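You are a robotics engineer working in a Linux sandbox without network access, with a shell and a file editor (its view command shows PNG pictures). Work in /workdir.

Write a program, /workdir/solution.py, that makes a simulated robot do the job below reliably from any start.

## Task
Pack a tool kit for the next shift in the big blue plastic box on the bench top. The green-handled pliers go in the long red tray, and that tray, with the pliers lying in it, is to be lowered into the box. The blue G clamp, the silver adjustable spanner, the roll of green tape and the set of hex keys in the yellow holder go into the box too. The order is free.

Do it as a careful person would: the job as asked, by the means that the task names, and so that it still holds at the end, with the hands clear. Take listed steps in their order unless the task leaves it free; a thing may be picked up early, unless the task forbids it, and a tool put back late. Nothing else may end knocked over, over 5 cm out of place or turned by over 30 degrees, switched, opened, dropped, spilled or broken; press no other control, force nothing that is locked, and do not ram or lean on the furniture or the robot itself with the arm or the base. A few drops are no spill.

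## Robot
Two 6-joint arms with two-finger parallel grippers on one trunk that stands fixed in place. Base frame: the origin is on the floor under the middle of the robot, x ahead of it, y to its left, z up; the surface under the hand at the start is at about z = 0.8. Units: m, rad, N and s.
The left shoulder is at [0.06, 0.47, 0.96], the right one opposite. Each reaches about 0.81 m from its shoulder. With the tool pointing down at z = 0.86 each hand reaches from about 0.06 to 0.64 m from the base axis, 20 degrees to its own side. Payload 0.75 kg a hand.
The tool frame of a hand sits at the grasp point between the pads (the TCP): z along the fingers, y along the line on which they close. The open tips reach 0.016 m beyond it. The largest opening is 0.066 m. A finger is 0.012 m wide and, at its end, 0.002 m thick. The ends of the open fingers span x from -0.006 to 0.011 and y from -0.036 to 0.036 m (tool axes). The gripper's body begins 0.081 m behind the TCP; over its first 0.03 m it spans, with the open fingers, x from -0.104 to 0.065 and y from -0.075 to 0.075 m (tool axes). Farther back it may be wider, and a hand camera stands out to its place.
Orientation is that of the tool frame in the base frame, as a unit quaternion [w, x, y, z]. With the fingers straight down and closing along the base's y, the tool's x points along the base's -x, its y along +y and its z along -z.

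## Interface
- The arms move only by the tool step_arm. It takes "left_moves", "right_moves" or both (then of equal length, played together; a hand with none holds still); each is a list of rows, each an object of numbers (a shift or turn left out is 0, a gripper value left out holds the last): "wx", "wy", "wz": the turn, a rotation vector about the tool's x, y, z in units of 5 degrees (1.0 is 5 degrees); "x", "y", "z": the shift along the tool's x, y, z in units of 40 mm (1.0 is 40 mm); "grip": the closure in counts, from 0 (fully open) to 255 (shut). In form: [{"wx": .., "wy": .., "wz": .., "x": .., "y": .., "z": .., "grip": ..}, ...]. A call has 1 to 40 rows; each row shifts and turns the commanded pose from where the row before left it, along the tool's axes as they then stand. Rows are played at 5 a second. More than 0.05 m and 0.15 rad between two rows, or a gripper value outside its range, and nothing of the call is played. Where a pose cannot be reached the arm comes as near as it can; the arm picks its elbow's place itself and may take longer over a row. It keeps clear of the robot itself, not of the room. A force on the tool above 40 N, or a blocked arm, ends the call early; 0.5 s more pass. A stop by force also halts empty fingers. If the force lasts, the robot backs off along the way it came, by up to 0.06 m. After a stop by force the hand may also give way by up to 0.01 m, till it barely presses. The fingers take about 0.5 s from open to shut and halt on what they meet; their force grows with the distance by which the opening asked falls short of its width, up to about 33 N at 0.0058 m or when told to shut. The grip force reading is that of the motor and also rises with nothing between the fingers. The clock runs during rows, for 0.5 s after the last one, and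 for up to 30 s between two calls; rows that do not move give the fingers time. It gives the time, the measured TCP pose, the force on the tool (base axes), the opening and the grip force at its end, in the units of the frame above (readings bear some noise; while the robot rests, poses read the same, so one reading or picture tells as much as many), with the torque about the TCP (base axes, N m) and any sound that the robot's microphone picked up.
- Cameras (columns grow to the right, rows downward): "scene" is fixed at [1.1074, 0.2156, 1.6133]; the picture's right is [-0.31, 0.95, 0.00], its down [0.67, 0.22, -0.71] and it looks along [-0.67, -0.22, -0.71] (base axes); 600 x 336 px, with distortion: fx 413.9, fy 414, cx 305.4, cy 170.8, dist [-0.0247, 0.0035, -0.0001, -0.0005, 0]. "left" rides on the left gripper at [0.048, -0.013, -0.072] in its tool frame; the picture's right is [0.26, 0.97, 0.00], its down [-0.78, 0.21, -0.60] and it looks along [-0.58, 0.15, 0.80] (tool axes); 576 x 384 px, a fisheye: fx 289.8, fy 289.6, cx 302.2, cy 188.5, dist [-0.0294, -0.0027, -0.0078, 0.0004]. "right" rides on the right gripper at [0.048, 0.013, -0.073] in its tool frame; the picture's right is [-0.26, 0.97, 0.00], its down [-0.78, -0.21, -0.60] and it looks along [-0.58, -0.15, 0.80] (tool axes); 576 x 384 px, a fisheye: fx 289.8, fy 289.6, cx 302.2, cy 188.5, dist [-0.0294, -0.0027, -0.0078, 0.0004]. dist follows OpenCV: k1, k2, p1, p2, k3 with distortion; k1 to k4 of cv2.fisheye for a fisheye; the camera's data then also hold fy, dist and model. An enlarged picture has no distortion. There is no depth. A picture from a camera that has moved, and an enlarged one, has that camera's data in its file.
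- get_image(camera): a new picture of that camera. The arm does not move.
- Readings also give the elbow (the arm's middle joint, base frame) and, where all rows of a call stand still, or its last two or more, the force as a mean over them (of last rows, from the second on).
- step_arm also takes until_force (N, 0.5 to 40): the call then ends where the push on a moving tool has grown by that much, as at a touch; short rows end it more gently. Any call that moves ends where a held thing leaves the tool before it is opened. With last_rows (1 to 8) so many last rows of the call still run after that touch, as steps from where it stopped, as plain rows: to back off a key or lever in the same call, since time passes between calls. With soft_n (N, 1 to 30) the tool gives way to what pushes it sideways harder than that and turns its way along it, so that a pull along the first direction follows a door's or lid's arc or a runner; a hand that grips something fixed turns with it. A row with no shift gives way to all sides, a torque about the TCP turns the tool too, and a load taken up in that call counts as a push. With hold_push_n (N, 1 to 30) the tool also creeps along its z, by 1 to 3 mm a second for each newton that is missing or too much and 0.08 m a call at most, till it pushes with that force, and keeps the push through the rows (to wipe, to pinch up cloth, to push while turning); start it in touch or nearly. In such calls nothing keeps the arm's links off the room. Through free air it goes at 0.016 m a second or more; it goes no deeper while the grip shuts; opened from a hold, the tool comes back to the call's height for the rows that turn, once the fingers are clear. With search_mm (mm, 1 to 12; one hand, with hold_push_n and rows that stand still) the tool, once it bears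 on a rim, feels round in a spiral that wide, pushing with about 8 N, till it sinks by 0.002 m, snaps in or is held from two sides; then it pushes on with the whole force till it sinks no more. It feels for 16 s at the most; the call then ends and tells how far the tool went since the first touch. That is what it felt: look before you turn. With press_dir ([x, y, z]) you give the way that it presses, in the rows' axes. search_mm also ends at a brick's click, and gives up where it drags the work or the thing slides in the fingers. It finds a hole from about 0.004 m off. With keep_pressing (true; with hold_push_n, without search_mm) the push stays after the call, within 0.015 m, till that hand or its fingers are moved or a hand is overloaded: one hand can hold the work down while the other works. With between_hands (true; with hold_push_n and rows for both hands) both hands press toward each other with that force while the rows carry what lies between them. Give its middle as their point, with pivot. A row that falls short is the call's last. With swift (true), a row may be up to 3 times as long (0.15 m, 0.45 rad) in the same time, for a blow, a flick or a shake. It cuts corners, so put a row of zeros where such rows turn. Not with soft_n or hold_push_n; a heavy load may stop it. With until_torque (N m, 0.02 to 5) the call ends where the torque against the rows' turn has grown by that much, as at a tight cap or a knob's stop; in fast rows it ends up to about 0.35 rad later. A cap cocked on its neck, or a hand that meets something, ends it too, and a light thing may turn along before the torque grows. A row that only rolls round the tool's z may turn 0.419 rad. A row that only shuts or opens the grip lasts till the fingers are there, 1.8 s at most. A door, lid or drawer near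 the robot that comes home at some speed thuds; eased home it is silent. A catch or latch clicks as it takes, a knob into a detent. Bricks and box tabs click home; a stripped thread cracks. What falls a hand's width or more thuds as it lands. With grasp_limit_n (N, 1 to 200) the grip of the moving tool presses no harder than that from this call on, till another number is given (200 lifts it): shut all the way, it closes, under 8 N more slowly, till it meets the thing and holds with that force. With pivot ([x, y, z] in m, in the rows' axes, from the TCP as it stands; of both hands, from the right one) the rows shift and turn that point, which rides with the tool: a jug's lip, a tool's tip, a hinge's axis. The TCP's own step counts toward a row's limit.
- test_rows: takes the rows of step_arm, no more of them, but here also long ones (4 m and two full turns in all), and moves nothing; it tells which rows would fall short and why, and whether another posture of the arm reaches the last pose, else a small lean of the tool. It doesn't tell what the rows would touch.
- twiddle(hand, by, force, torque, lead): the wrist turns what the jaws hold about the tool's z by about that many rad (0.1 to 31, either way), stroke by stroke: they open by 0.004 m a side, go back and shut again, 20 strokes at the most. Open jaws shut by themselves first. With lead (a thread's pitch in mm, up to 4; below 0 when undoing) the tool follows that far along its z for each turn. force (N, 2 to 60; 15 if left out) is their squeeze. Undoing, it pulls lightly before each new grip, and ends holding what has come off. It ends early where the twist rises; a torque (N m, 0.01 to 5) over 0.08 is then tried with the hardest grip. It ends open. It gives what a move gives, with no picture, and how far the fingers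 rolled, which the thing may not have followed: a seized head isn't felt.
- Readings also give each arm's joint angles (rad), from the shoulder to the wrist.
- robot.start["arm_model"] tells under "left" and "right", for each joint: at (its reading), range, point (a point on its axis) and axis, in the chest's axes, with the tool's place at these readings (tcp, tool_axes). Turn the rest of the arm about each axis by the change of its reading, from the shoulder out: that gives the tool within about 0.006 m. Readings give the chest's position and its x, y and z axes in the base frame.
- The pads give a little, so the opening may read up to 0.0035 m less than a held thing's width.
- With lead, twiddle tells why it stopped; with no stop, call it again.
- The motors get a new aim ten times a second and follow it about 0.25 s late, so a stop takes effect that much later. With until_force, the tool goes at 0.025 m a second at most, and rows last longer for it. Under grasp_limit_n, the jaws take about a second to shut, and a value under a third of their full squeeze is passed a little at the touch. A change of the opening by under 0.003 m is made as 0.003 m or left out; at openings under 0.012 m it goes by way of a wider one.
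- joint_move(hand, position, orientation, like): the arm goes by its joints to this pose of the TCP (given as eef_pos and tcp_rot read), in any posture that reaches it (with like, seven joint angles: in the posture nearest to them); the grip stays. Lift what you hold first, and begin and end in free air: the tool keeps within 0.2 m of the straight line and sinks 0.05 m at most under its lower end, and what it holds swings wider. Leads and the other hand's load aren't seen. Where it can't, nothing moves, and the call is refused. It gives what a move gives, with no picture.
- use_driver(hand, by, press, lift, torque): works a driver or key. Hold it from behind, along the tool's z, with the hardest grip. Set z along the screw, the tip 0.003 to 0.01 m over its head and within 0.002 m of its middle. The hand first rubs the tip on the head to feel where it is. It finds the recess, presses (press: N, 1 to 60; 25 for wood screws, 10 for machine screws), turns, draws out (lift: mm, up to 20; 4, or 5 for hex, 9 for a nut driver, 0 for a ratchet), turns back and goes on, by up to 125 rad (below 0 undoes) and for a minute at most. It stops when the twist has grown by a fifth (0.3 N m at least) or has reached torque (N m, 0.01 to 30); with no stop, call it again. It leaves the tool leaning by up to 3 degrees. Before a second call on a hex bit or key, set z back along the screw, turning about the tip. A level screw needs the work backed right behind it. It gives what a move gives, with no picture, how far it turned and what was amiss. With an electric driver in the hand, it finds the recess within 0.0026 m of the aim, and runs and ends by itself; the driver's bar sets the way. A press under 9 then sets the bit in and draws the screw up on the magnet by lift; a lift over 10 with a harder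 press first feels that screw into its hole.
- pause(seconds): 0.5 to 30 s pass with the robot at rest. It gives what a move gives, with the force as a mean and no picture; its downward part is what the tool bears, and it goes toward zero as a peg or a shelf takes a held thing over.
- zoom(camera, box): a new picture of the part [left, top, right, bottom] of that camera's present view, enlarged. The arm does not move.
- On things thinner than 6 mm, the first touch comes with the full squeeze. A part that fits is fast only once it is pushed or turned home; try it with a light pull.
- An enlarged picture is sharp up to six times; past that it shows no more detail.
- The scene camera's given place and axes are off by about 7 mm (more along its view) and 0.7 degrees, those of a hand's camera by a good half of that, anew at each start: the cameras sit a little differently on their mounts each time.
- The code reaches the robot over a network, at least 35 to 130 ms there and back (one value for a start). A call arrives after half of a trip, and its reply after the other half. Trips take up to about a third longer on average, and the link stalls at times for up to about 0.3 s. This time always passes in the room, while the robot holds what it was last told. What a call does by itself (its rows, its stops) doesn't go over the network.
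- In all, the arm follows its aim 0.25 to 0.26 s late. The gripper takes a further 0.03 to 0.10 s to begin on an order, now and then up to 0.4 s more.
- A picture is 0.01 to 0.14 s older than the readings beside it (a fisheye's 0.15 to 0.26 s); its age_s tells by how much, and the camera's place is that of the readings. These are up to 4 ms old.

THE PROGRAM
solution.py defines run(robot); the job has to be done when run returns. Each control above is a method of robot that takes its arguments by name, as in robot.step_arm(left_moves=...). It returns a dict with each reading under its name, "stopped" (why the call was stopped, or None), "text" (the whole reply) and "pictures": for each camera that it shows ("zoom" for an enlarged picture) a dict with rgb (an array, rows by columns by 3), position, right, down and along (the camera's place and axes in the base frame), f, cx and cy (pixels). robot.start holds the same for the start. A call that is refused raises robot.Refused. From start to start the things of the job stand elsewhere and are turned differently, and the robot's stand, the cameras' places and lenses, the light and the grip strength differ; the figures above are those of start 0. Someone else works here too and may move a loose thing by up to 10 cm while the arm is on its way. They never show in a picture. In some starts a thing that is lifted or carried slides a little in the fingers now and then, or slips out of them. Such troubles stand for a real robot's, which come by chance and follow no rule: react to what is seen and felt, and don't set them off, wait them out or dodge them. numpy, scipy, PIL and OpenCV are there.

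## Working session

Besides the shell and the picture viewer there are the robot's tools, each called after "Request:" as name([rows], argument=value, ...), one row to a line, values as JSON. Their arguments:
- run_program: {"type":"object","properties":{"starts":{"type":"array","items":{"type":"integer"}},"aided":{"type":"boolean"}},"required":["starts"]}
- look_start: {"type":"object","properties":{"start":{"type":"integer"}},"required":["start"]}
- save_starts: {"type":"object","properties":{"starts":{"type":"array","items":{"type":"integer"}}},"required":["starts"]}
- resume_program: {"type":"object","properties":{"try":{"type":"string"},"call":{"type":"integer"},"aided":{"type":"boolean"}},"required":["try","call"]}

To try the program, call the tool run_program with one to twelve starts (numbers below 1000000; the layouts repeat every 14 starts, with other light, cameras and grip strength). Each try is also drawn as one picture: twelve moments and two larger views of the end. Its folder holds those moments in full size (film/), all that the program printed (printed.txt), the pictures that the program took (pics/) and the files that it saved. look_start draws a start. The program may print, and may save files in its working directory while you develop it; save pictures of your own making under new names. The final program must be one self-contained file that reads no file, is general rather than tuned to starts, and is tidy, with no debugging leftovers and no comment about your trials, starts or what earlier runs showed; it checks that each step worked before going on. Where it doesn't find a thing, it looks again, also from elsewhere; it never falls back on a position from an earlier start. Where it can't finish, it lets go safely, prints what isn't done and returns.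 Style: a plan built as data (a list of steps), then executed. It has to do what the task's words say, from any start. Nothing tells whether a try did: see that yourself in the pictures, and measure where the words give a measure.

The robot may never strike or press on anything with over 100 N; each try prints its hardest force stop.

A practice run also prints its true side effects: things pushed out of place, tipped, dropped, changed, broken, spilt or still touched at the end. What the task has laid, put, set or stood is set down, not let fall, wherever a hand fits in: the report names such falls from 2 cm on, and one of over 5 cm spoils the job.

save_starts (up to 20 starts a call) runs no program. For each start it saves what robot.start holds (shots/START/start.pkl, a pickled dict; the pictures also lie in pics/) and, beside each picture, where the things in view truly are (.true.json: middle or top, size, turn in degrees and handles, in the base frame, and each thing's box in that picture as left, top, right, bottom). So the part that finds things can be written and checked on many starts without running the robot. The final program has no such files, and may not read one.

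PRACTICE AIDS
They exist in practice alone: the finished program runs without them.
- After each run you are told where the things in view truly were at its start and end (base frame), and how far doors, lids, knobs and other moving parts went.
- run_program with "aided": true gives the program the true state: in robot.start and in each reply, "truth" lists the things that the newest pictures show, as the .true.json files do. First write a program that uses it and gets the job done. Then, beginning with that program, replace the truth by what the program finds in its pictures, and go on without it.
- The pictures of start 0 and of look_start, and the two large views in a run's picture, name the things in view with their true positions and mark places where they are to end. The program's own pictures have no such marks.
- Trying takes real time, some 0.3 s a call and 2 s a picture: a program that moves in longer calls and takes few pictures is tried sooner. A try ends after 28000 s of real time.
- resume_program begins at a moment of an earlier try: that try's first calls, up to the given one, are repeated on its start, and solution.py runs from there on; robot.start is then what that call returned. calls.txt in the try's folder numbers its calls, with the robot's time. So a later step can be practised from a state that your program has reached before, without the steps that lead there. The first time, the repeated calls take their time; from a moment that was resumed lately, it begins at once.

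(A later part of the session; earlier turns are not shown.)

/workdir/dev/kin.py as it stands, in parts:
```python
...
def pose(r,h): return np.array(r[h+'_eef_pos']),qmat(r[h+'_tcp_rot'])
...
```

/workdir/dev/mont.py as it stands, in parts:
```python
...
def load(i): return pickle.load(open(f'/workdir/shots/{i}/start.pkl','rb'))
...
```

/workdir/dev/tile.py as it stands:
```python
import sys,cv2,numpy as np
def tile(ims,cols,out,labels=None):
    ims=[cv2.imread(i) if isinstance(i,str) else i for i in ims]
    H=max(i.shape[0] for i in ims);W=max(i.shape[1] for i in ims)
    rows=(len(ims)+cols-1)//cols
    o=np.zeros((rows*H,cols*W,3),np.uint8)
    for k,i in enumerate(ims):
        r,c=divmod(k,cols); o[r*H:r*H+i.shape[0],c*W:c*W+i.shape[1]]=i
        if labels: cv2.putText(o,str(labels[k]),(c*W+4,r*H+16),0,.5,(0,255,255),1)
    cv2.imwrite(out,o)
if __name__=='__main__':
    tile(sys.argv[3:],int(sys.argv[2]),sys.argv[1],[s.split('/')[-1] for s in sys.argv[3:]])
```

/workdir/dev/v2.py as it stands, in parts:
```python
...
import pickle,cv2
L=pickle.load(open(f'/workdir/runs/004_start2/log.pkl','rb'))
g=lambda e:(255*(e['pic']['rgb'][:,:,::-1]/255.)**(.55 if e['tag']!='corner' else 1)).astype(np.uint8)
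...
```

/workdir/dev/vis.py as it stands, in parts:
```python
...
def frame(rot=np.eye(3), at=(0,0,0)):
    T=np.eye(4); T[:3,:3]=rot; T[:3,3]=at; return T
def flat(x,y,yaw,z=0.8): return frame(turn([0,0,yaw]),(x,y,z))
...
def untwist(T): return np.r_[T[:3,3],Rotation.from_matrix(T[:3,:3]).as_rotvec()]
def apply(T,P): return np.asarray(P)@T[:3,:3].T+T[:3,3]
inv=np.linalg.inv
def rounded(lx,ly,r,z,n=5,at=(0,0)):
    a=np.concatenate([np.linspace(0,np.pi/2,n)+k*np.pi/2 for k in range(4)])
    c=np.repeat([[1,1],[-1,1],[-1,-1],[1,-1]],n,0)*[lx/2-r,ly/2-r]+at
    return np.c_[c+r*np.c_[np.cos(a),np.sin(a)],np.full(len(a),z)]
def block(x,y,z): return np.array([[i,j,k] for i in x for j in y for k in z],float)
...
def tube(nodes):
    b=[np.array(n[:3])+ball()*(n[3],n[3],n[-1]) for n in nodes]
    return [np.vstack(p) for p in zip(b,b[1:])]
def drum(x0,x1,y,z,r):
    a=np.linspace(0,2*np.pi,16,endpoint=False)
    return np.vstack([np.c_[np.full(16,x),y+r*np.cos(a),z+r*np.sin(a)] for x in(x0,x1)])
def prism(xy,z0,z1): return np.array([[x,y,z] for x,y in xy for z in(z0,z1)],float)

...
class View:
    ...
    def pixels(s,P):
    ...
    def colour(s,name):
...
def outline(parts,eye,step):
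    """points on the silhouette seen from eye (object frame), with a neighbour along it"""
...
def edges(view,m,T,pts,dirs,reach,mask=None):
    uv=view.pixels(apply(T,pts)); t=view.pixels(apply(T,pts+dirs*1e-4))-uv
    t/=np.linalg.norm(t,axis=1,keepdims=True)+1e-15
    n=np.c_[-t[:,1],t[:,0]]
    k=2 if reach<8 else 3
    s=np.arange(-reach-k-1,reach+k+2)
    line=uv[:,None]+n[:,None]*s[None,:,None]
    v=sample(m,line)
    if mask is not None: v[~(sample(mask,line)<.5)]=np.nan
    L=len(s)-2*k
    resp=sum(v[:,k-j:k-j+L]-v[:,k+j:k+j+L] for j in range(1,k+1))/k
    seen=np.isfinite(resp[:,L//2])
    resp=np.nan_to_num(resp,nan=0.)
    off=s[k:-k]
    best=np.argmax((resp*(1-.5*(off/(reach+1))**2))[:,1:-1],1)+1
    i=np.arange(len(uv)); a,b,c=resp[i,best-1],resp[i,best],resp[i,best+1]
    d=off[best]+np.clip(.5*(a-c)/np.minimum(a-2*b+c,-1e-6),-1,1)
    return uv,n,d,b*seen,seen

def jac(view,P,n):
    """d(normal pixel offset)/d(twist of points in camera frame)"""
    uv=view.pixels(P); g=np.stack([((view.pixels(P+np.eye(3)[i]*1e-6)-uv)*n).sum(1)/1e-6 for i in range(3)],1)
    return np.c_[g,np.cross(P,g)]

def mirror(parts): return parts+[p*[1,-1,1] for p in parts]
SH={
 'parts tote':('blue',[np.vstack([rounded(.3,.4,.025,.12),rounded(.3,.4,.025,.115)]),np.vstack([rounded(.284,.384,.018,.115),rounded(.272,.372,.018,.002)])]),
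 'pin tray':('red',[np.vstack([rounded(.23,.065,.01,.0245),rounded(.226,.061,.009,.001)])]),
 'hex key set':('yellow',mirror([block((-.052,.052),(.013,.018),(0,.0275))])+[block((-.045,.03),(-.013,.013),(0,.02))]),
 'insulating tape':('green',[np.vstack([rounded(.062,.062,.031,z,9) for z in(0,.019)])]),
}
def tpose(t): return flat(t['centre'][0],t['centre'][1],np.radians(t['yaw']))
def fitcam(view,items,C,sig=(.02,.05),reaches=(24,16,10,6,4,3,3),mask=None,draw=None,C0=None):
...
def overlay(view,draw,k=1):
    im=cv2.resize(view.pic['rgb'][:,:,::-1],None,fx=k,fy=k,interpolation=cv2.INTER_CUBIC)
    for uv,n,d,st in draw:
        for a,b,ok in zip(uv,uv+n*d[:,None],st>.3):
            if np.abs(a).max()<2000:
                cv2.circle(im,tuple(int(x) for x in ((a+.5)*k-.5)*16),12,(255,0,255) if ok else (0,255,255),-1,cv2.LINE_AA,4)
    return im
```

View /workdir/dev/t.png

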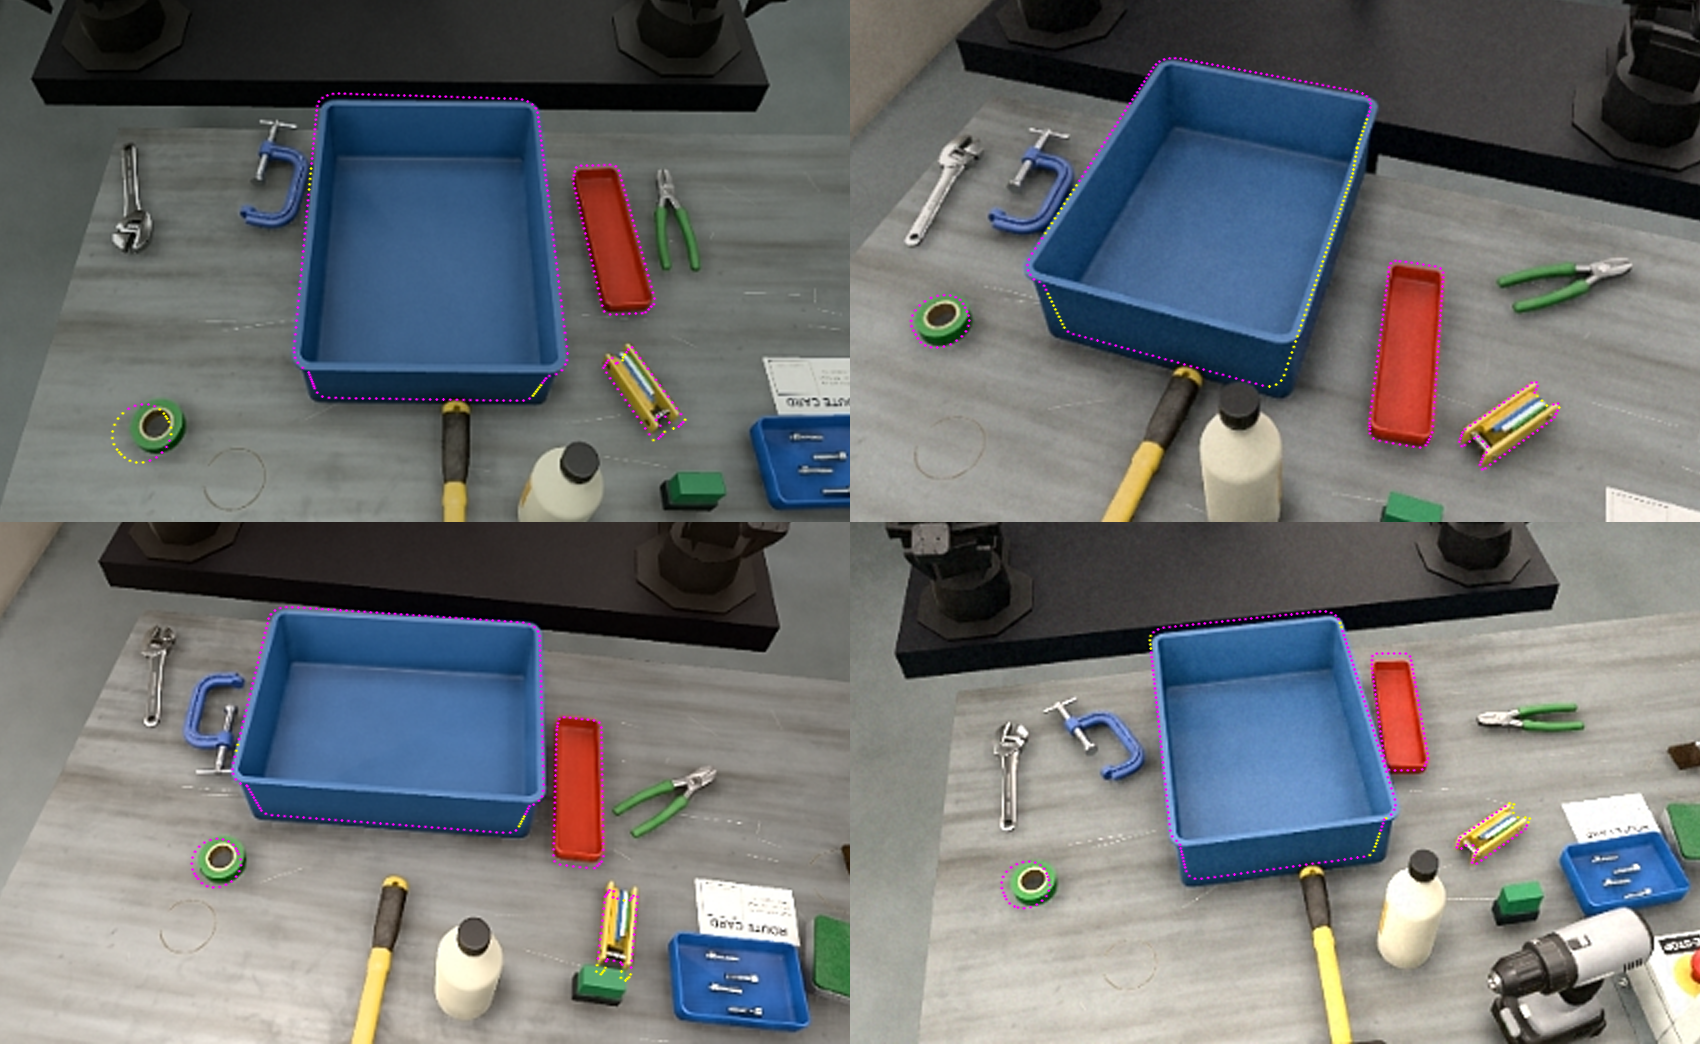

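```bash
cd /workdir; cat > dev/c2.py <<'E'
import sys; sys.path.insert(0,'/workdir/dev')
from vis import *
from tile import tile
import pickle,json,time
def box(p):
    r,lip,top,foot,r2,grow=p
    return [np.vstack([rounded(.3+grow,.4+grow,r,.12),rounded(.3+grow,.4+grow,r,.12-lip)]),np.vstack([rounded(.3-top,.4-top,r2,.12-lip),rounded(.3-foot,.4-foot,r2,.002)])]
p=np.array([.022,.006,.014,.014,.014,0.])
SH['pin tray']=('red',[np.vstack([rounded(.23,.065,.01,.0245),rounded(.229,.064,.009,.002)])])
data=[]
for st in range(14):
    s=pickle.load(open(f'/workdir/shots/{st}/start.pkl','rb'))
    T={t['name']:t for t in json.load(open(f'/workdir/shots/{st}/pics/000_scene.true.json'))['things']}
    v=View(s['pictures']['scene'])
    SH['parts tote']=('blue',box(p))
    C,res,n,sd=fitcam(v,[(c,q,tpose(T[k])) for k,(c,q) in SH.items()],v.pose,sig=(.007,.012),reaches=(16,12,8,6,4,3,3,3))
    data.append([v,T,C])
def cost(p):
    SH['parts tote']=('blue',box(p)); tot=[]
    for v,T,C in data:
        dr=[]
        fitcam(v,[(c,q,tpose(T[k])) for k,(c,q) in SH.items()],C,C0=v.pose,sig=(.007,.012),reaches=(4,3),draw=dr)
        for uv,n,d,st in dr: tot+=list(np.log1p((d[st>.3]/.7)**2))
    return np.mean(tot)
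t=time.time();best=cost(p); print(best,time.time()-t)
for step in(.003,.0015,.0007):
    for it in range(2):
        for i in range(6):
            for sg in(1,-1):
                q=p.copy(); q[i]+=sg*step; c=cost(q)
                if c<best: best,p=c,q; break
    print(step,best,p)
SH['parts tote']=('blue',box(p))
ims=[]
for st,(v,T,C) in enumerate(data):
    dr=[]
    C,res,n,sd=fitcam(v,[(c,q,tpose(T[k])) for k,(c,q) in SH.items()],C,C0=v.pose,sig=(.007,.012),reaches=(6,4,3,3),draw=dr)
    e=untwist(inv(v.pose)@C); print(st,np.round(e[:3]*1000,1),np.round(np.degrees(e[3:]),2),round(res,2),n,[round(float(np.mean(d[s>.3])),2) for _,_,d,s in dr[-4:]])
    if st in(0,4,13,6): ims.append(overlay(v,dr[-4:],2)[150:,200:1050])
tile(ims,2,'/workdir/dev/t.png')
E
python3 dev/c2.py
```

```text
1.2581887934608929 0.15994834899902344
0.003 0.8443422240858955 [0.016 0.012 0.008 0.008 0.008 0.006]
0.0015 0.6786370948264923 [0.0175 0.012  0.008  0.005  0.0095 0.009 ]
0.0007 0.6068771281044919 [0.0189 0.012  0.0066 0.0036 0.0102 0.0104]
0 [ 4.6 -3.5  8.5] [-0.53  0.07  0.42] 0.47 364 [0.53, 0.26, -0.17, 0.15]
1 [ 3.   2.  12.7] [-0.67 -0.15 -0.66] 0.5 301 [0.97, 0.35, 0.46, 0.25]
2 [ 3.  -7.1  1.7] [-1.1  -0.02  0.38] 0.57 398 [0.69, 0.13, -0.36, 0.06]
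3 [ 1.5 -9.9 11.8] [-0.06 -0.59 -0.24] 0.54 364 [0.78, -0.09, -0.63, 0.17]
4 [-2.6 -8.7  2.4] [-0.02  0.29 -0.41] 0.31 336 [0.18, 0.11, 0.05, 0.09]
5 [-1.9 -2.2 -0.5] [ 0.03  0.24 -0.01] 0.26 319 [0.27, -0.33, -0.15, 0.23]
6 [-1.9  0.8 26.2] [-0.78 -0.4   0.2 ] 0.49 299 [0.77, 0.04, -0.13, 0.37]
7 [-3.5  1.8  4.4] [-0.33 -0.04 -0.15] 0.29 298 [0.24, 0.2, 0.2, 0.16]
8 [-4.3  3.8 -6.8] [-0.6   0.01  0.65] 0.3 260 [0.31, 0.07, 0.36, 0.12]
9 [ 0.7 -2.9 11.7] [-0.96 -0.45 -0.32] 0.47 369 [0.37, 0.31, 0.17, 0.07]
10 [-2.3 -7.3 14.1] [-0.06 -0.25  0.6 ] 0.49 294 [0.47, 0.14, -0.04, -0.22]
11 [-7.2 -1.8 12.2] [-0.26 -0.07 -0.12] 0.43 298 [0.57, 0.18, -0.1, 0.2]
12 [-4.9 -1.8  5.3] [-0.68  0.25  0.37] 0.3 267 [0.14, 0.08, 0.15, 0.35]
13 [-5.1 -0.9 11. ] [-1.07 -0.29  0.22] 0.5 313 [0.59, 0.39, 0.15, 0.29]
```

```bash
cd /workdir; python3 - <<'E'
import re
s=open('dev/vis.py').read()
old=s[s.index("    i=np.arange(len(uv)); a,b,c=resp"):s.index("def jac(")]
new='''    i=np.arange(len(uv)); b=resp[i,best]; d=off[best].astype(float)
    fine=np.arange(-3,3.1,.5)
    pos=(uv[:,None]+n[:,None]*(d[:,None]+fine)[...,None]).astype(np.float32)
    c=cv2.remap(view.rgb,pos[...,0],pos[...,1],cv2.INTER_LINEAR,borderMode=cv2.BORDER_REPLICATE)
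    g=((c[:,:-2]-c[:,2:])*(c[:,0]-c[:,-1])[:,None]).sum(2)
    g=np.maximum(g-.6*g.max(1,keepdims=True),0)+1e-9
    d+=(g*fine[1:-1]).sum(1)/g.sum(1)
    return uv,n,d,b*seen,seen

'''
s=s.replace(old,new)
s=s.replace("    uv=view.pixels(apply(T,pts)); t=","    if not len(pts): return np.zeros((0,2)),np.zeros((0,2)),np.zeros(0),np.zeros(0),np.zeros(0,bool)\n    uv=view.pixels(apply(T,pts)); t=")
open('dev/vis.py','w').write(s)
E
python3 dev/c2.py
```

```text
1.1403912712227622 0.09579181671142578
0.003 0.6574946175977413 [0.016 0.003 0.008 0.008 0.008 0.006]
0.0015 0.47238220602064807 [0.0175 0.0045 0.0065 0.005  0.008  0.009 ]
0.0007 0.42455621121485904 [0.0182 0.0052 0.0072 0.0036 0.0087 0.0104]
0 [2.  1.5 3.9] [-0.16  0.23  0.39] 0.31 366 [0.2, -0.32, -0.82, -0.14]
1 [2.8 1.5 8.3] [-0.65 -0.12 -0.7 ] 0.32 296 [0.04, -0.28, -0.01, 0.03]
2 [ 0.2 -0.9 -2.5] [-0.64  0.11  0.38] 0.36 392 [0.32, -0.44, -0.54, -0.01]
3 [-1.9 -3.5  6.3] [ 0.36 -0.42 -0.31] 0.36 357 [0.37, -0.69, -1.17, -0.06]
4 [ 3.  -2.2 -5.1] [ 0.51 -0.04 -0.12] 0.25 332 [0.06, -0.54, -0.56, 0.06]
5 [-5.   0.5 -5.9] [0.15 0.34 0.15] 0.33 296 [-0.05, -0.27, -0.74, -0.02]
6 [-4.3  2.2 21.2] [-0.68 -0.3   0.3 ] 0.45 299 [0.18, -0.26, -0.76, -0.36]
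7 [-2.4  2.8 -0.1] [-0.2  -0.14 -0.22] 0.19 297 [0.06, -0.45, -0.03, -0.05]
8 [ -1.7   4.  -13.1] [-0.58 -0.21  0.71] 0.27 257 [-0.14, -0.42, -0.34, 0.01]
9 [-4.  -0.9  5.3] [-0.79 -0.18 -0.31] 0.21 366 [0.06, -0.25, -0.5, -0.07]
10 [-2.4 -4.   7.2] [ 0.31 -0.21  0.46] 0.33 302 [0.12, -0.34, -0.52, -0.15]
11 [-4.9 -0.1  6.9] [-0.11 -0.24 -0.05] 0.28 296 [0.18, -0.34, -0.94, 0.03]
12 [-4.3  3.   5.7] [-0.38  0.17  0.5 ] 0.25 268 [0.06, -0.75, 0.05, 0.01]
13 [-3.5  3.8  6.5] [-0.74 -0.4   0.2 ] 0.35 312 [0.14, -0.51, -0.43, 0.06]
```

```bash
cd /workdir; cat >> dev/vis.py <<'E'
SH['parts tote']=('blue',[np.vstack([rounded(.31,.41,.02,.12),rounded(.31,.41,.02,.115)]),np.vstack([rounded(.296,.396,.012,.115),rounded(.296,.396,.012,.002)])])
SH['pin tray']=('red',[np.vstack([rounded(.23,.065,.01,.024),rounded(.229,.064,.009,.002)])])
E
cat > dev/c3.py <<'E'
import sys; sys.path.insert(0,'/workdir/dev')
from vis import *
from tile import tile
import pickle
L=pickle.load(open(f'/workdir/runs/004_start2/log.pkl','rb'))
T={t['name']:t for t in L['start']['truth']}
v=View(L['start']['pictures']['scene'])
items=[(c,p,tpose(T[k])) for k,(c,p) in SH.items()]
C,res,n,sd=fitcam(v,items,v.pose,sig=(.007,.012),reaches=(16,12,8,6,4,3,3,3))
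ims=[]
for e in L['log']:
    if e['tag']=='corner':
        z=View(e['pic']); dr=[]
        c,p,O=items[0]; Tt=inv(C)@O; pts,dirs=outline(p,inv(Tt)[:3,3],.004)
        uv,n,d,st,seen=edges(z,z.colour(c),Tt,pts,dirs,8)
        im=overlay(z,[(uv,n,d,st)])
        for loop,col in((rounded(.29,.39,.01,.12),(0,255,0)),(rounded(.29,.39,.01,.004),(0,0,255))):
            cv2.polylines(im,[z.pixels(apply(Tt,loop)).astype(np.int32)],True,col,1)
        ims.append(im)
tile(ims,2,'/workdir/dev/t.png')
E
python3 dev/c3.py
```

```text
(no output)
```

View /workdir/dev/t.png

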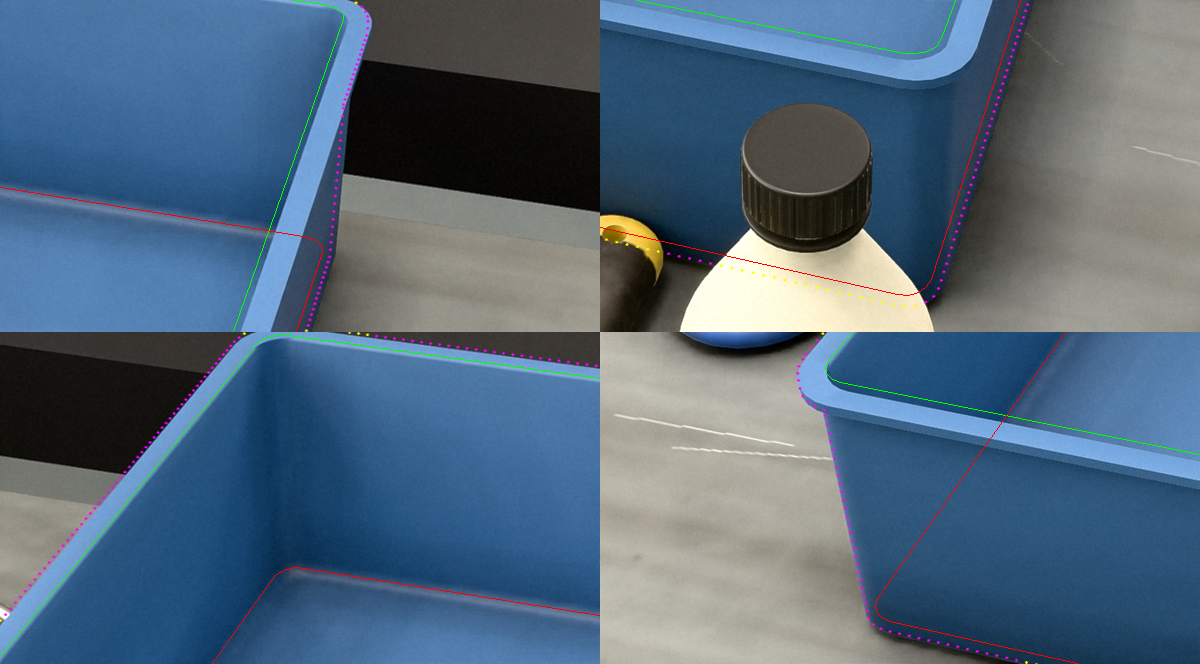

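```bash
cd /workdir; cat >> dev/vis.py <<'E'
SH['parts tote']=('blue',[np.vstack([rounded(.311,.411,.02,.12),rounded(.311,.411,.02,.115)]),np.vstack([rounded(.299,.399,.014,.115),rounded(.298,.398,.014,.003)])])
def fitflat(view,col,parts,C,O,reaches=(24,16,10,6,4,3,3),mask=None,draw=None,step=None):
    for reach in reaches:
        T=inv(C)@O; eye=inv(T)[:3,3]
        pts,dirs=outline(parts,eye,step or max(.002,3*np.linalg.norm(eye)/view.pic['f']))
        uv,n,d,st,seen=edges(view,view.colour(col),T,pts,dirs,reach,mask)
        w=(st>.3)/(1+(d/(reach/3))**2)
        P=apply(T,pts); g=jac(view,P,n)[:,:3]@T[:3,:3]
        J=np.c_[g[:,:2],np.cross(pts,g)[:,2]]
        x=np.linalg.solve(J.T@(J*w[:,None])+np.diag([1e3,1e3,5]),J.T@(w*d))
        O=O@flat(*x,0)
    if draw is not None: draw.append((uv,n,d,st))
    return O,d,st
E
cat > dev/c4.py <<'E'
import sys; sys.path.insert(0,'/workdir/dev')
from vis import *
from tile import tile
import pickle
from scipy.optimize import minimize
D={}
for st in (4,0,13,6):
    L=pickle.load(open(f'/workdir/runs/003_start{st}/log.pkl','rb'))
    T={t['name']:t for t in L['start']['truth']}
    v=View([e for e in L['log'] if e['tag']=='scene'][0]['pic'])
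    C,res,n,sd=fitcam(v,[(c,p,tpose(T[k])) for k,(c,p) in SH.items()],v.pose,sig=(.007,.012),reaches=(16,12,8,6,4,3,3,3))
    for e in L['log']:
        if e['tag'] in T: D.setdefault(e['tag'],[]).append([View(e['pic']),C,tpose(T[e['tag']])])
pickle.dump(D,open('/workdir/dev/zooms.pkl','wb'))
def pliers(p):
    p=p/1000
    xs=[p[0],-.06,-.04,-.015,.005,p[1]]
    ns=[(x,y,.008,r,r*p[14]*1000/10) for x,y,r in zip(xs,p[2:8],p[8:14])]
    return mirror(tube(ns))
def clamp(p):
    p=p/1000; x0,x1,yb,yt,rc,r,rz,rb,hb,xa,ra,za,ye=p
    arc=lambda cx,a0:[(cx+rc*np.cos(a),yt-rc+rc*np.sin(a),za,r,rz) for a in np.radians(a0-np.array([0,30,60,90]))]
    ns=[(x0,yb+.006,za,r,rz)]+arc(x0+rc,180)+arc(x1-rc,90)+[(x1,ye,za,r,rz)]
    return tube(ns)+[drum(x0-hb,x0+hb,yb,za,rb),drum(xa,xa+.008,yb,za,ra)]
def hexs(p):
    p=p/1000
    return mirror([prism([(-p[0],p[1]),(p[0],p[1]),(-p[0],p[2]),(p[0],p[2])],p[3],p[4])])+[block((-p[5],p[6]),(-.013,.013),(p[3],p[7]))]
def tray(p):
    p=p/1000
    return [np.vstack([rounded(p[0],p[1],p[2],.024),rounded(p[0]-p[3],p[1]-p[3],p[2],p[4])])]
ims=[]
for name,col,f,p,fix in(('pliers','green',pliers,[-80,13,20.5,21,21,19,15,13,6.5,6.5,6.5,6.8,8,7.5,10],[0]),
   ('g clamp','violet',clamp,[-34,86,-17,40,22,10.5,10,12,10,72,11,13,-8],[0,2]),
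   ('hex key set','yellow',hexs,[52,13,18,1,27.5,45,30,20],[]),
   ('pin tray','red',tray,[230,65,10,1,2],[])):
    p=np.array(p,float)
    for d in D[name]:
        d[2]=fitflat(d[0],col,f(p),d[1],d[2],reaches=(30,24,16,10,6,6))[0]
    def cost(p):
        c=[]
        for d in D[name]:
            O,e,st=fitflat(d[0],col,f(p),d[1],d[2],reaches=(6,5),step=.002); c+=list(np.where(st>.3,np.log1p((e/1.)**2),2.5))
        return np.mean(c)
    best=cost(p)
    for step in(2,1,1,.5,.5,.25):
        for i in range(len(p)):
            if i in fix: continue
            for sg in(1,-1):
                q=p.copy(); q[i]+=sg*step; c=cost(q)
                if c<best: best,p=c,q; break
        for d in D[name]: d[2]=fitflat(d[0],col,f(p),d[1],d[2],reaches=(6,5))[0]
    print(name,best,p.tolist())
    old=pickle.load(open('/workdir/dev/zooms.pkl','rb'))[name]
    for d,o in zip(D[name],old):
        dr=[]; O=fitflat(d[0],col,f(p),d[1],d[2],reaches=(6,5),draw=dr,step=.002)[0]
        e=untwist(inv(o[2])@O); print('   ',np.round(e[:2]*1000,1),round(np.degrees(e[5]),1))
        if name!='pin tray': ims.append(overlay(d[0],dr))
tile([ims[i] for i in(0,1,2,4,5,6,8,9,11)],3,'/workdir/dev/t.png')
E
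time python3 dev/c4.py
```

```text
pliers 0.7093409441233057 [-80.0, 10.0, 20.5, 21.0, 21.0, 18.5, 15.5, 14.5, 6.5, 6.5, 6.5, 6.8, 8.0, 8.5, 13.0]
    [-3.   7.1] -0.3
    [-0.7  5.8] 1.0
    [-0.1  6.5] 0.3
    [ 0.1 11.9] -0.6
g clamp 0.8413343151475241 [-34.0, 89.0, -17.0, 43.75, 25.75, 10.5, 10.0, 10.0, 7.0, 75.5, 12.0, 11.5, -8.0]
    [-1.4 -3. ] 0.6
    [-1.2 -3. ] 0.7
    [-6.9 -7.9] -0.4
    [-0.9 -6.6] 0.6
hex key set 0.49074388563900484 [51.0, 13.0, 18.0, 2.75, 27.5, 47.25, 29.5, 21.5]
    [ 1.9 -1.1] -0.3
    [0.6 1.7] -0.2
    [0.3 1. ] -0.1
    [0.4 2.9] -0.0
pin tray 0.27136785868367946 [229.5, 65.0, 9.75, 1.0, 4.0]
    [1.8 0.5] 0.4
    [-1.4 -0.9] -0.3
    [0.7 0.6] 0.3
    [2.7 1.4] 0.5
real	0m9.287s
user	0m8.983s
sys	0m0.435s
```

View /workdir/dev/t.png

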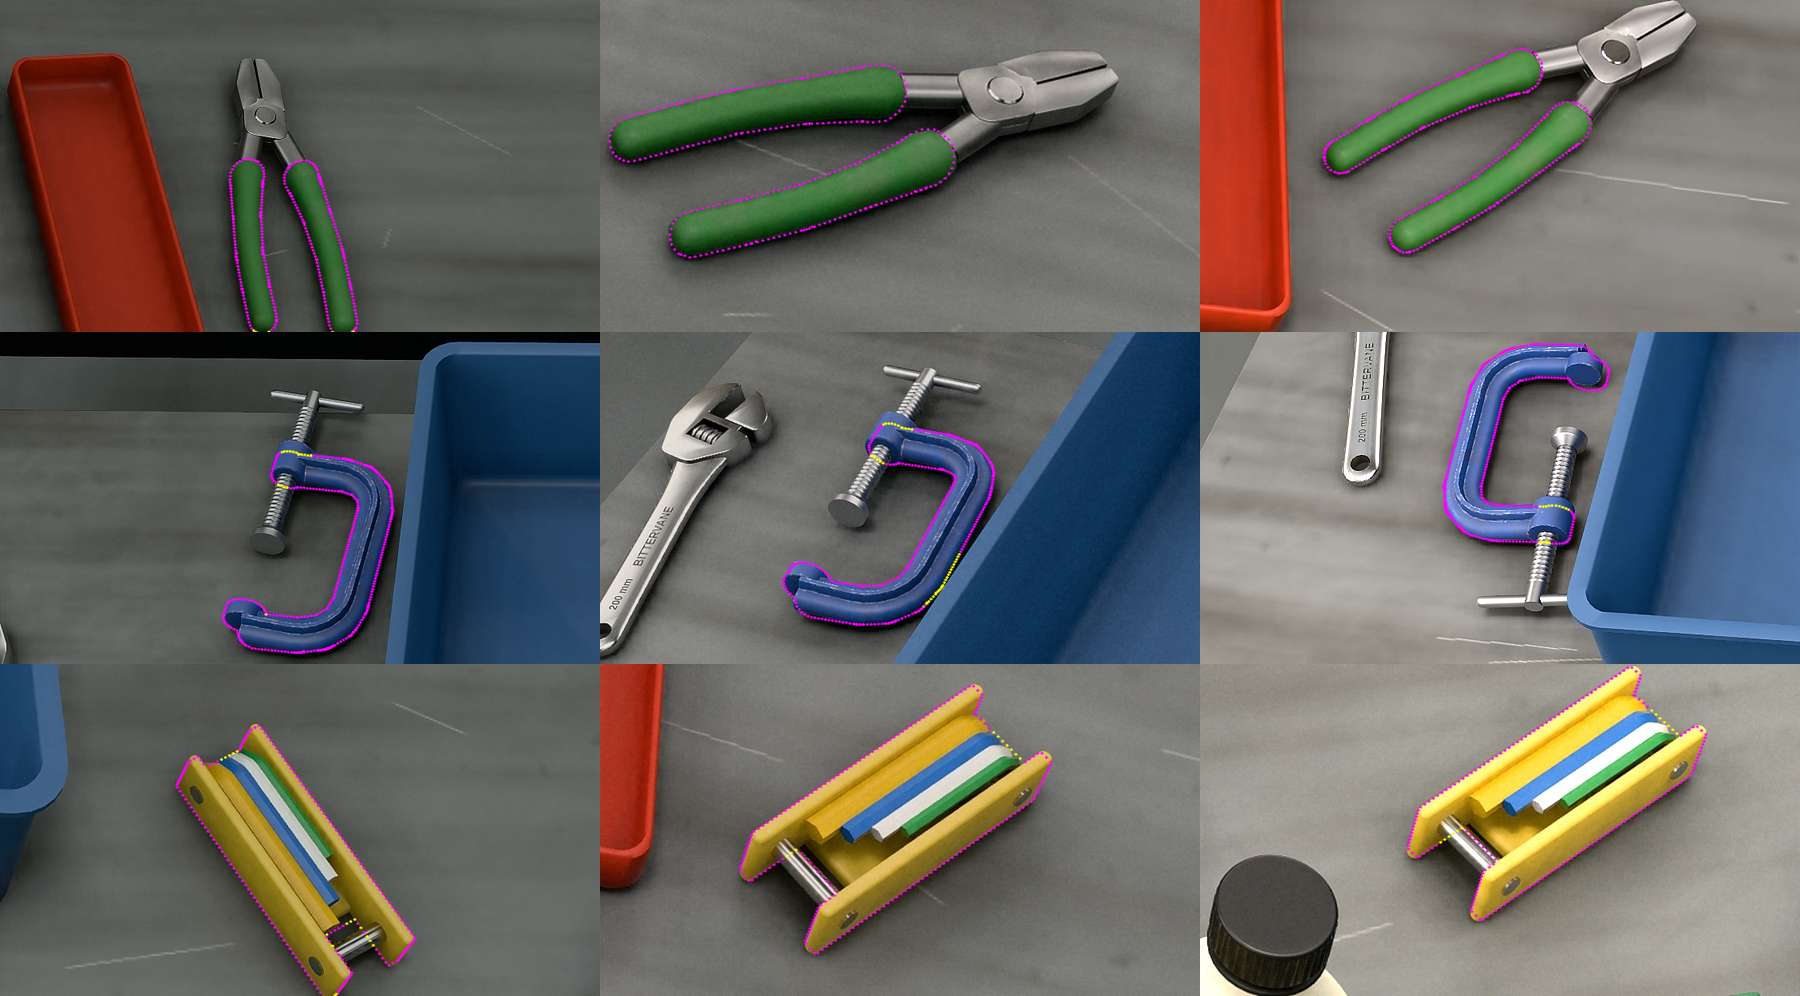

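```bash
cd /workdir; cat >> dev/vis.py <<'E'
mm=lambda parts:[np.asarray(p)/1000 for p in parts]
def arc(cx,cy,r,a0): return [(cx+r*np.cos(a),cy+r*np.sin(a)) for a in np.radians(a0-np.array([0,30,60,90]))]
SH['pliers']=('green',mm(mirror(tube([(x,y,8.5,r,1.25*r) for x,y,r in((-80,20.5,6.5),(-60,21,6.5),(-40,21,6.5),(-15,18.5,6.8),(9,14.8,8.2))]))))
SH['g clamp']=('violet',mm(tube([(x,y,12,10.5,10) for x,y in[(-36,-12)]+arc(-11,14,25,180)+arc(62,14,25,90)+[(87,-12)]])+[drum(-47,-25,-20.5,12.5,12),drum(74,82,-20.5,12.5,11.5)]))
SH['hex key set']=('yellow',mm(mirror([block((-51.5,51.5),(13,18),(2,27.5))])+[block((-46,30),(-13,13),(2,21.5))]))
SH['pin tray']=('red',[np.vstack([rounded(.2298,.065,.01,.024),rounded(.229,.064,.01,.003)])])
SPAN=mm([np.vstack([rounded(115,21,10.4,z,at=(-46.5,1)) for z in(2,9)]),prism([(0,-9.5),(0,11.5),(42,14.5),(42,-12.5)],2,9),prism([(38,7),(41,19.5),(48,24.7),(70,27.6),(87,21),(104,3),(100,-11),(88,-24),(71,-27),(58,-23.7),(46,-16)],2,14)])
def tpose(t): return flat(t['centre'][0],t['centre'][1],np.radians(t['yaw']))@flat(0,.0075*(t['name']=='pliers'),0,0)
def darkmask(v):
    m=(v.rgb.max(2)<.33*v.white.mean())&(v.rgb.max(2)-v.rgb.min(2)<25)
    m=cv2.morphologyEx(m.astype(np.uint8),cv2.MORPH_OPEN,np.ones((5,5)))
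    return cv2.dilate(m,np.ones((7,7))).astype(np.float32)
E
cat > dev/c5.py <<'E'
import sys; sys.path.insert(0,'/workdir/dev')
from vis import *
from kin import pose
from tile import tile
import pickle
np.set_printoptions(suppress=True,linewidth=200)
R=[];ims=[]
for st in (4,0,13,6):
    L=pickle.load(open(f'/workdir/runs/003_start{st}/log.pkl','rb'))
    T={t['name']:t for t in L['start']['truth']}
    items=[(c,p,tpose(T[k])) for k,(c,p) in SH.items()]
    for h in('left','right'):
        print(st,h)
        for e in L['log']:
            if e['cam']==h:
                v=View(e['pic']); dr=[]
                it=[x for x,k in zip(items,SH) if k=='parts tote' or (x[2][1,3]>0)==(h=='left')]
                C,res,n,sd=fitcam(v,it,v.pose,sig=(.012,.06),reaches=(36,30,24,16,12,8,6,4,3,3),mask=darkmask(v),draw=dr)
                p,Rm=pose(e['read'],h); G=frame(Rm,p); M=inv(G)@v.pose
                Gt=C@inv(M); x=untwist(inv(G)@Gt)
                R.append(dict(st=st,h=h,q=e['read'][h+'_joint angles'],G=G,Gt=Gt,res=res,n=n,sd=sd))
                if st in(4,13): print('  ',np.round(p,2),'tool',np.round(x[:3]*1000,1),np.round(np.degrees(x[3:]),1),'base',np.round((Gt-G)[:3,3]*1000,1),np.round(np.degrees(Rm@x[3:]),1),round(res,2),n,np.round(sd[:3].max()*1000,1))
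                if st==13: ims.append(overlay(v,dr))
pickle.dump(R,open('/workdir/dev/err.pkl','wb'))
tile([ims[i] for i in(1,4,7,14,17,19)],3,'/workdir/dev/t.png')
E
time python3 dev/c5.py
```

```text
4 left
   [0.31 0.17 1.11] tool [-5.7 -2.9 -1.9] [-2.6 -2.5 -2.9] base [ 5.7 -3.   1.8] [ 2.6 -2.5  2.9] 0.22 429 1.3
   [0.28 0.3  1.08] tool [-7.4  2.  -5.3] [-2.6 -1.6 -2.4] base [7.4 2.  5.4] [ 2.6 -1.6  2.4] 0.3 445 2.8
   [0.28 0.3  1.  ] tool [-6.3  1.2 -4. ] [-2.6 -1.7 -1.5] base [6.2 1.3 4.1] [ 2.6 -1.7  1.6] 0.24 493 1.6
   [0.36 0.25 1.  ] tool [-4.8  2.4 -3.3] [-2.9 -0.2 -1.7] base [ 5.4 -0.4  3.3] [ 2.4 -1.6  1.7] 0.32 632 1.0
   [0.45 0.28 1.  ] tool [-1.3  3.  -1.4] [-2.   1.5 -2. ] base [ 3.2 -0.2  1.4] [ 2.1 -1.3  1.9] 0.46 416 1.2
   [0.45 0.3  0.99] tool [-0.1  2.6 -1.9] [ 0.3  2.4 -1.7] base [ 2.5 -1.   1.9] [ 2.4 -0.6  1.6] 0.37 439 1.2
   [0.35 0.12 1.01] tool [-5.4 -3.7 -1.3] [-2.5 -2.4 -2.1] base [ 5.3 -3.7  1.5] [ 2.5 -2.4  2.2] 0.23 404 0.7
   [ 0.35 -0.    1.  ] tool [-2.  -2.   5.3] [-2.8 -2.3 -3.4] base [ 2.  -2.  -5.3] [ 2.8 -2.3  3.4] 0.18 255 1.0
   [0.39 0.02 1.  ] tool [-2.7 -2.9  1.5] [-2.9 -1.7 -3.9] base [ 1.4 -3.7 -1.5] [ 2.  -2.6  3.9] 0.36 334 1.1
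   [0.4  0.03 0.99] tool [-1.8 -4.2  1.2] [-2.5 -2.5 -3.5] base [ 1.5 -4.3 -1.3] [ 2.4 -2.7  3.5] 0.38 294 0.8
   [0.35 0.3  1.  ] tool [-4.2 -0.5 -1.7] [-2.4 -0.7 -0.5] base [ 3.  -1.6  3. ] [ 1.7 -1.4  1.2] 0.33 539 1.5
   [0.35 0.3  1.01] tool [-4.4  1.8 -3.8] [-3.6 -0.3 -2.8] base [ 5.7 -0.2  2.1] [ 3.9 -1.8  1.5] 0.26 509 1.7
   [0.28 0.3  1.  ] tool [-5.9  1.2 -2.5] [-2.8 -1.8 -1.6] base [5.9 1.2 2.4] [ 2.8 -1.8  1.6] 0.27 506 1.5
4 right
   [ 0.27 -0.1   1.11] tool [ 2.7 -3.7 -2.4] [-1.4  1.2 -1. ] base [-2.7 -3.7  2.5] [1.4 1.2 0.9] 0.31 407 1.4
   [ 0.28 -0.3   1.08] tool [ 1.  -1.3 -4.8] [-1.5  1.2 -0.5] base [-1.  -1.2  4.8] [1.5 1.2 0.5] 0.3 248 2.7
   [ 0.28 -0.3   1.  ] tool [ 0.6 -2.7 -6.9] [-1.6  1.4 -0.2] base [-0.7 -2.7  6.9] [1.6 1.4 0.3] 0.44 246 2.6
   [ 0.36 -0.25  0.99] tool [ 0.9 -2.5 -2.9] [-2.1 -0.1 -0.2] base [ 0.5 -2.7  2.9] [1.9 1.  0.2] 0.62 450 1.1
   [ 0.45 -0.28  1.  ] tool [-1.  -2.2 -1.5] [-1.  -1.4 -0.1] base [2.4 0.2 1.5] [1.7 0.5 0.1] 0.4 402 1.1
   [ 0.45 -0.3   0.99] tool [-0.5 -4.5 -3.9] [-0.2 -1.6 -0.2] base [4.1 2.1 3.8] [1.4 0.7 0.2] 0.5 365 1.4
   [ 0.35 -0.12  1.01] tool [ 1.9 -2.6 -1.4] [-1.3  1.  -0.2] base [-1.9 -2.6  1.3] [1.3 1.  0.3] 0.36 447 1.3
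   [0.35 0.   1.  ] tool [ 1.8 -5.3 -2.8] [-1.6  1.3 -1. ] base [-1.8 -5.3  2.8] [1.6 1.3 1. ] 0.24 295 1.0
   [ 0.38 -0.02  1.  ] tool [ 1.8 -4.5 -1.9] [-1.8  0.7 -0.9] base [-0.1 -4.9  2. ] [1.5 1.2 0.9] 0.29 277 0.8
   [ 0.39 -0.02  1.  ] tool [ 0.7 -4.7 -3. ] [-1.8  1.  -1.8] base [-0.4 -4.8  3. ] [1.8 1.1 1.8] 0.18 282 1.5
   [ 0.35 -0.3   0.99] tool [-1.2 -3.2 -7. ] [-1.5  0.8  0.4] base [-0.  -3.4  7. ] [1.3 1.3 0.1] 0.47 370 1.3
   [ 0.35 -0.3   1.01] tool [ 1.3 -3.  -1. ] [-2.3 -0.2 -0.9] base [ 0.3 -3.1  1.4] [2.4 0.6 0.1] 0.34 205 2.4
   [ 0.28 -0.3   1.  ] tool [ 0.9 -3.4 -7.4] [-1.7  1.5 -0.3] base [-0.8 -3.3  7.5] [1.7 1.5 0.3] 0.4 200 3.0
0 left
0 right
13 left
   [0.27 0.09 1.11] tool [ 7.3 -1.7  3.5] [ 1.9 -0.2  2.6] base [-7.4 -1.7 -3.5] [-2.  -0.2 -2.6] 0.35 266 2.2
   [0.28 0.31 1.09] tool [ 5.1  0.5 -0.9] [ 2.5 -0.4  2.5] base [-5.1  0.5  0.8] [-2.4 -0.4 -2.6] 0.32 410 3.3
   [0.28 0.3  1.01] tool [ 3.9 -2.5 -2.1] [ 1.8 -0.1  2. ] base [-4.  -2.5  2.1] [-1.7 -0.1 -2.1] 0.39 407 2.2
   [0.36 0.25 0.99] tool [ 3.7 -1.9 -3.3] [ 2.1 -1.4  2. ] base [-4.1  0.2  3.3] [-2.5 -0.1 -2. ] 0.25 427 1.5
   [0.45 0.28 1.  ] tool [ 1.  -3.3 -1.1] [ 0.3 -2.5  2.3] base [-3.4 -0.2  1.1] [-2.4 -0.6 -2.3] 0.27 579 1.0
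   [0.45 0.3  0.99] tool [-0.7 -1.9 -1.7] [-1.  -2.1  2.4] base [-2.  -0.   1.7] [-2.4 -0.2 -2.4] 0.37 455 1.4
   [0.35 0.12 1.01] tool [ 5.6 -2.8 -0.1] [1.5 0.  2.2] base [-5.6 -2.7 -0.1] [-1.5  0.  -2.3] 0.5 356 1.4
   [ 0.35 -0.    1.  ] tool [ 3.3 -0.7 -0.1] [2.1 0.2 2.5] base [-3.3 -0.8  0.1] [-2.1  0.2 -2.5] 0.24 346 1.7
   [0.39 0.02 0.99] tool [  1.3  -4.8 -10.7] [ 2.1 -1.5  2.2] base [-2.9 -4.2 10.7] [-2.6 -0.5 -2.2] 0.4 308 1.6
   [0.39 0.02 1.  ] tool [ 2.  -3.5  5.5] [0.7 0.9 3.1] base [-2.8 -2.9 -5.5] [-0.4  1.  -3.1] 0.27 313 1.3
   [0.35 0.3  1.  ] tool [ 4.  -0.6 -2.6] [ 1.7 -1.5  1.6] base [-4.5  1.   1.1] [-1.5 -1.  -2. ] 0.31 494 1.9
   [0.35 0.3  1.  ] tool [ 3.4 -1.7  1.5] [ 2.  -1.5  2.8] base [-4.1 -0.3 -0.4] [-3.2 -0.5 -2. ] 0.23 370 1.7
   [0.28 0.3  1.  ] tool [ 3.6 -2.6  0.3] [ 1.7 -0.4  2. ] base [-3.6 -2.6 -0.2] [-1.7 -0.4 -2. ] 0.34 429 2.1
13 right
   [ 0.26 -0.12  1.13] tool [2.8 2.3 1.4] [-0.6  0.7  4.1] base [-2.8  2.3 -1.4] [ 0.6  0.7 -4.1] 0.4 276 2.3
   [ 0.28 -0.3   1.08] tool [ 3.  -0.4 -1.1] [-1.6  0.6  4.4] base [-3.  -0.4  1. ] [ 1.7  0.6 -4.4] 0.46 250 3.1
   [ 0.28 -0.3   1.01] tool [ 3.5  1.7 -1.3] [-1.2  0.6  5. ] base [-3.5  1.6  1.3] [ 1.3  0.6 -4.9] 0.53 288 1.9
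   [ 0.36 -0.25  0.99] tool [ 0.5  1.3 -0.2] [-1.8 -0.3  5.1] base [-1.1  0.9  0.2] [ 1.8  0.6 -5.1] 0.59 396 1.3
   [ 0.45 -0.28  1.  ] tool [-1.6  1.6  3.1] [-0.6 -2.   5. ] base [-0.9  2.1 -3.1] [ 2.1 -0.1 -5. ] 0.69 420 1.2
   [ 0.45 -0.3   0.99] tool [-3.6  1.   3.2] [ 0.6 -2.1  5. ] base [-2.2  3.1 -3.2] [ 2.1  0.1 -5. ] 0.33 457 0.9
   [ 0.35 -0.12  1.01] tool [-1.9  4.9 -3.3] [-0.7  1.9  5.4] base [1.8 4.9 3.4] [ 0.8  1.9 -5.4] 0.3 221 1.5
   [0.35 0.   1.  ] tool [ 22.8 -17.6   4.6] [-3.  -1.2 -2.9] base [-22.9 -17.5  -4.6] [ 3.  -1.2  2.9] 1.0 218 3.1
   [ 0.39 -0.02  1.  ] tool [-0.3 -0.7  2. ] [-1.6  0.2  3.8] base [ 0.6 -0.6 -2. ] [ 1.3  0.8 -3.9] 0.1 265 1.2
   [ 0.4  -0.03  1.  ] tool [ 0.2 -2.7  1.9] [-1.2  0.8  3.3] base [-0.7 -2.6 -1.9] [ 1.3  0.6 -3.3] 0.11 194 2.3
   [ 0.35 -0.3   1.  ] tool [ 1.1 -0.9  0.4] [-1.5 -0.5  5.5] base [-0.5 -1.2 -0.8] [ 3.2  0.6 -4.7] 0.52 346 1.8
   [ 0.35 -0.3   1.01] tool [ 1.6 -3.7  3.5] [-2.9 -0.7  3.8] base [-1.2 -4.4 -2.8] [ 1.7 -0.1 -4.6] 0.46 360 2.3
   [ 0.28 -0.3   1.  ] tool [ 3.3  1.  -1.8] [-1.4  0.7  5. ] base [-3.2  1.   1.9] [ 1.4  0.7 -5. ] 0.46 275 2.0
6 left
6 right
real	0m14.223s
user	0m14.225s
sys	0m0.156s
```

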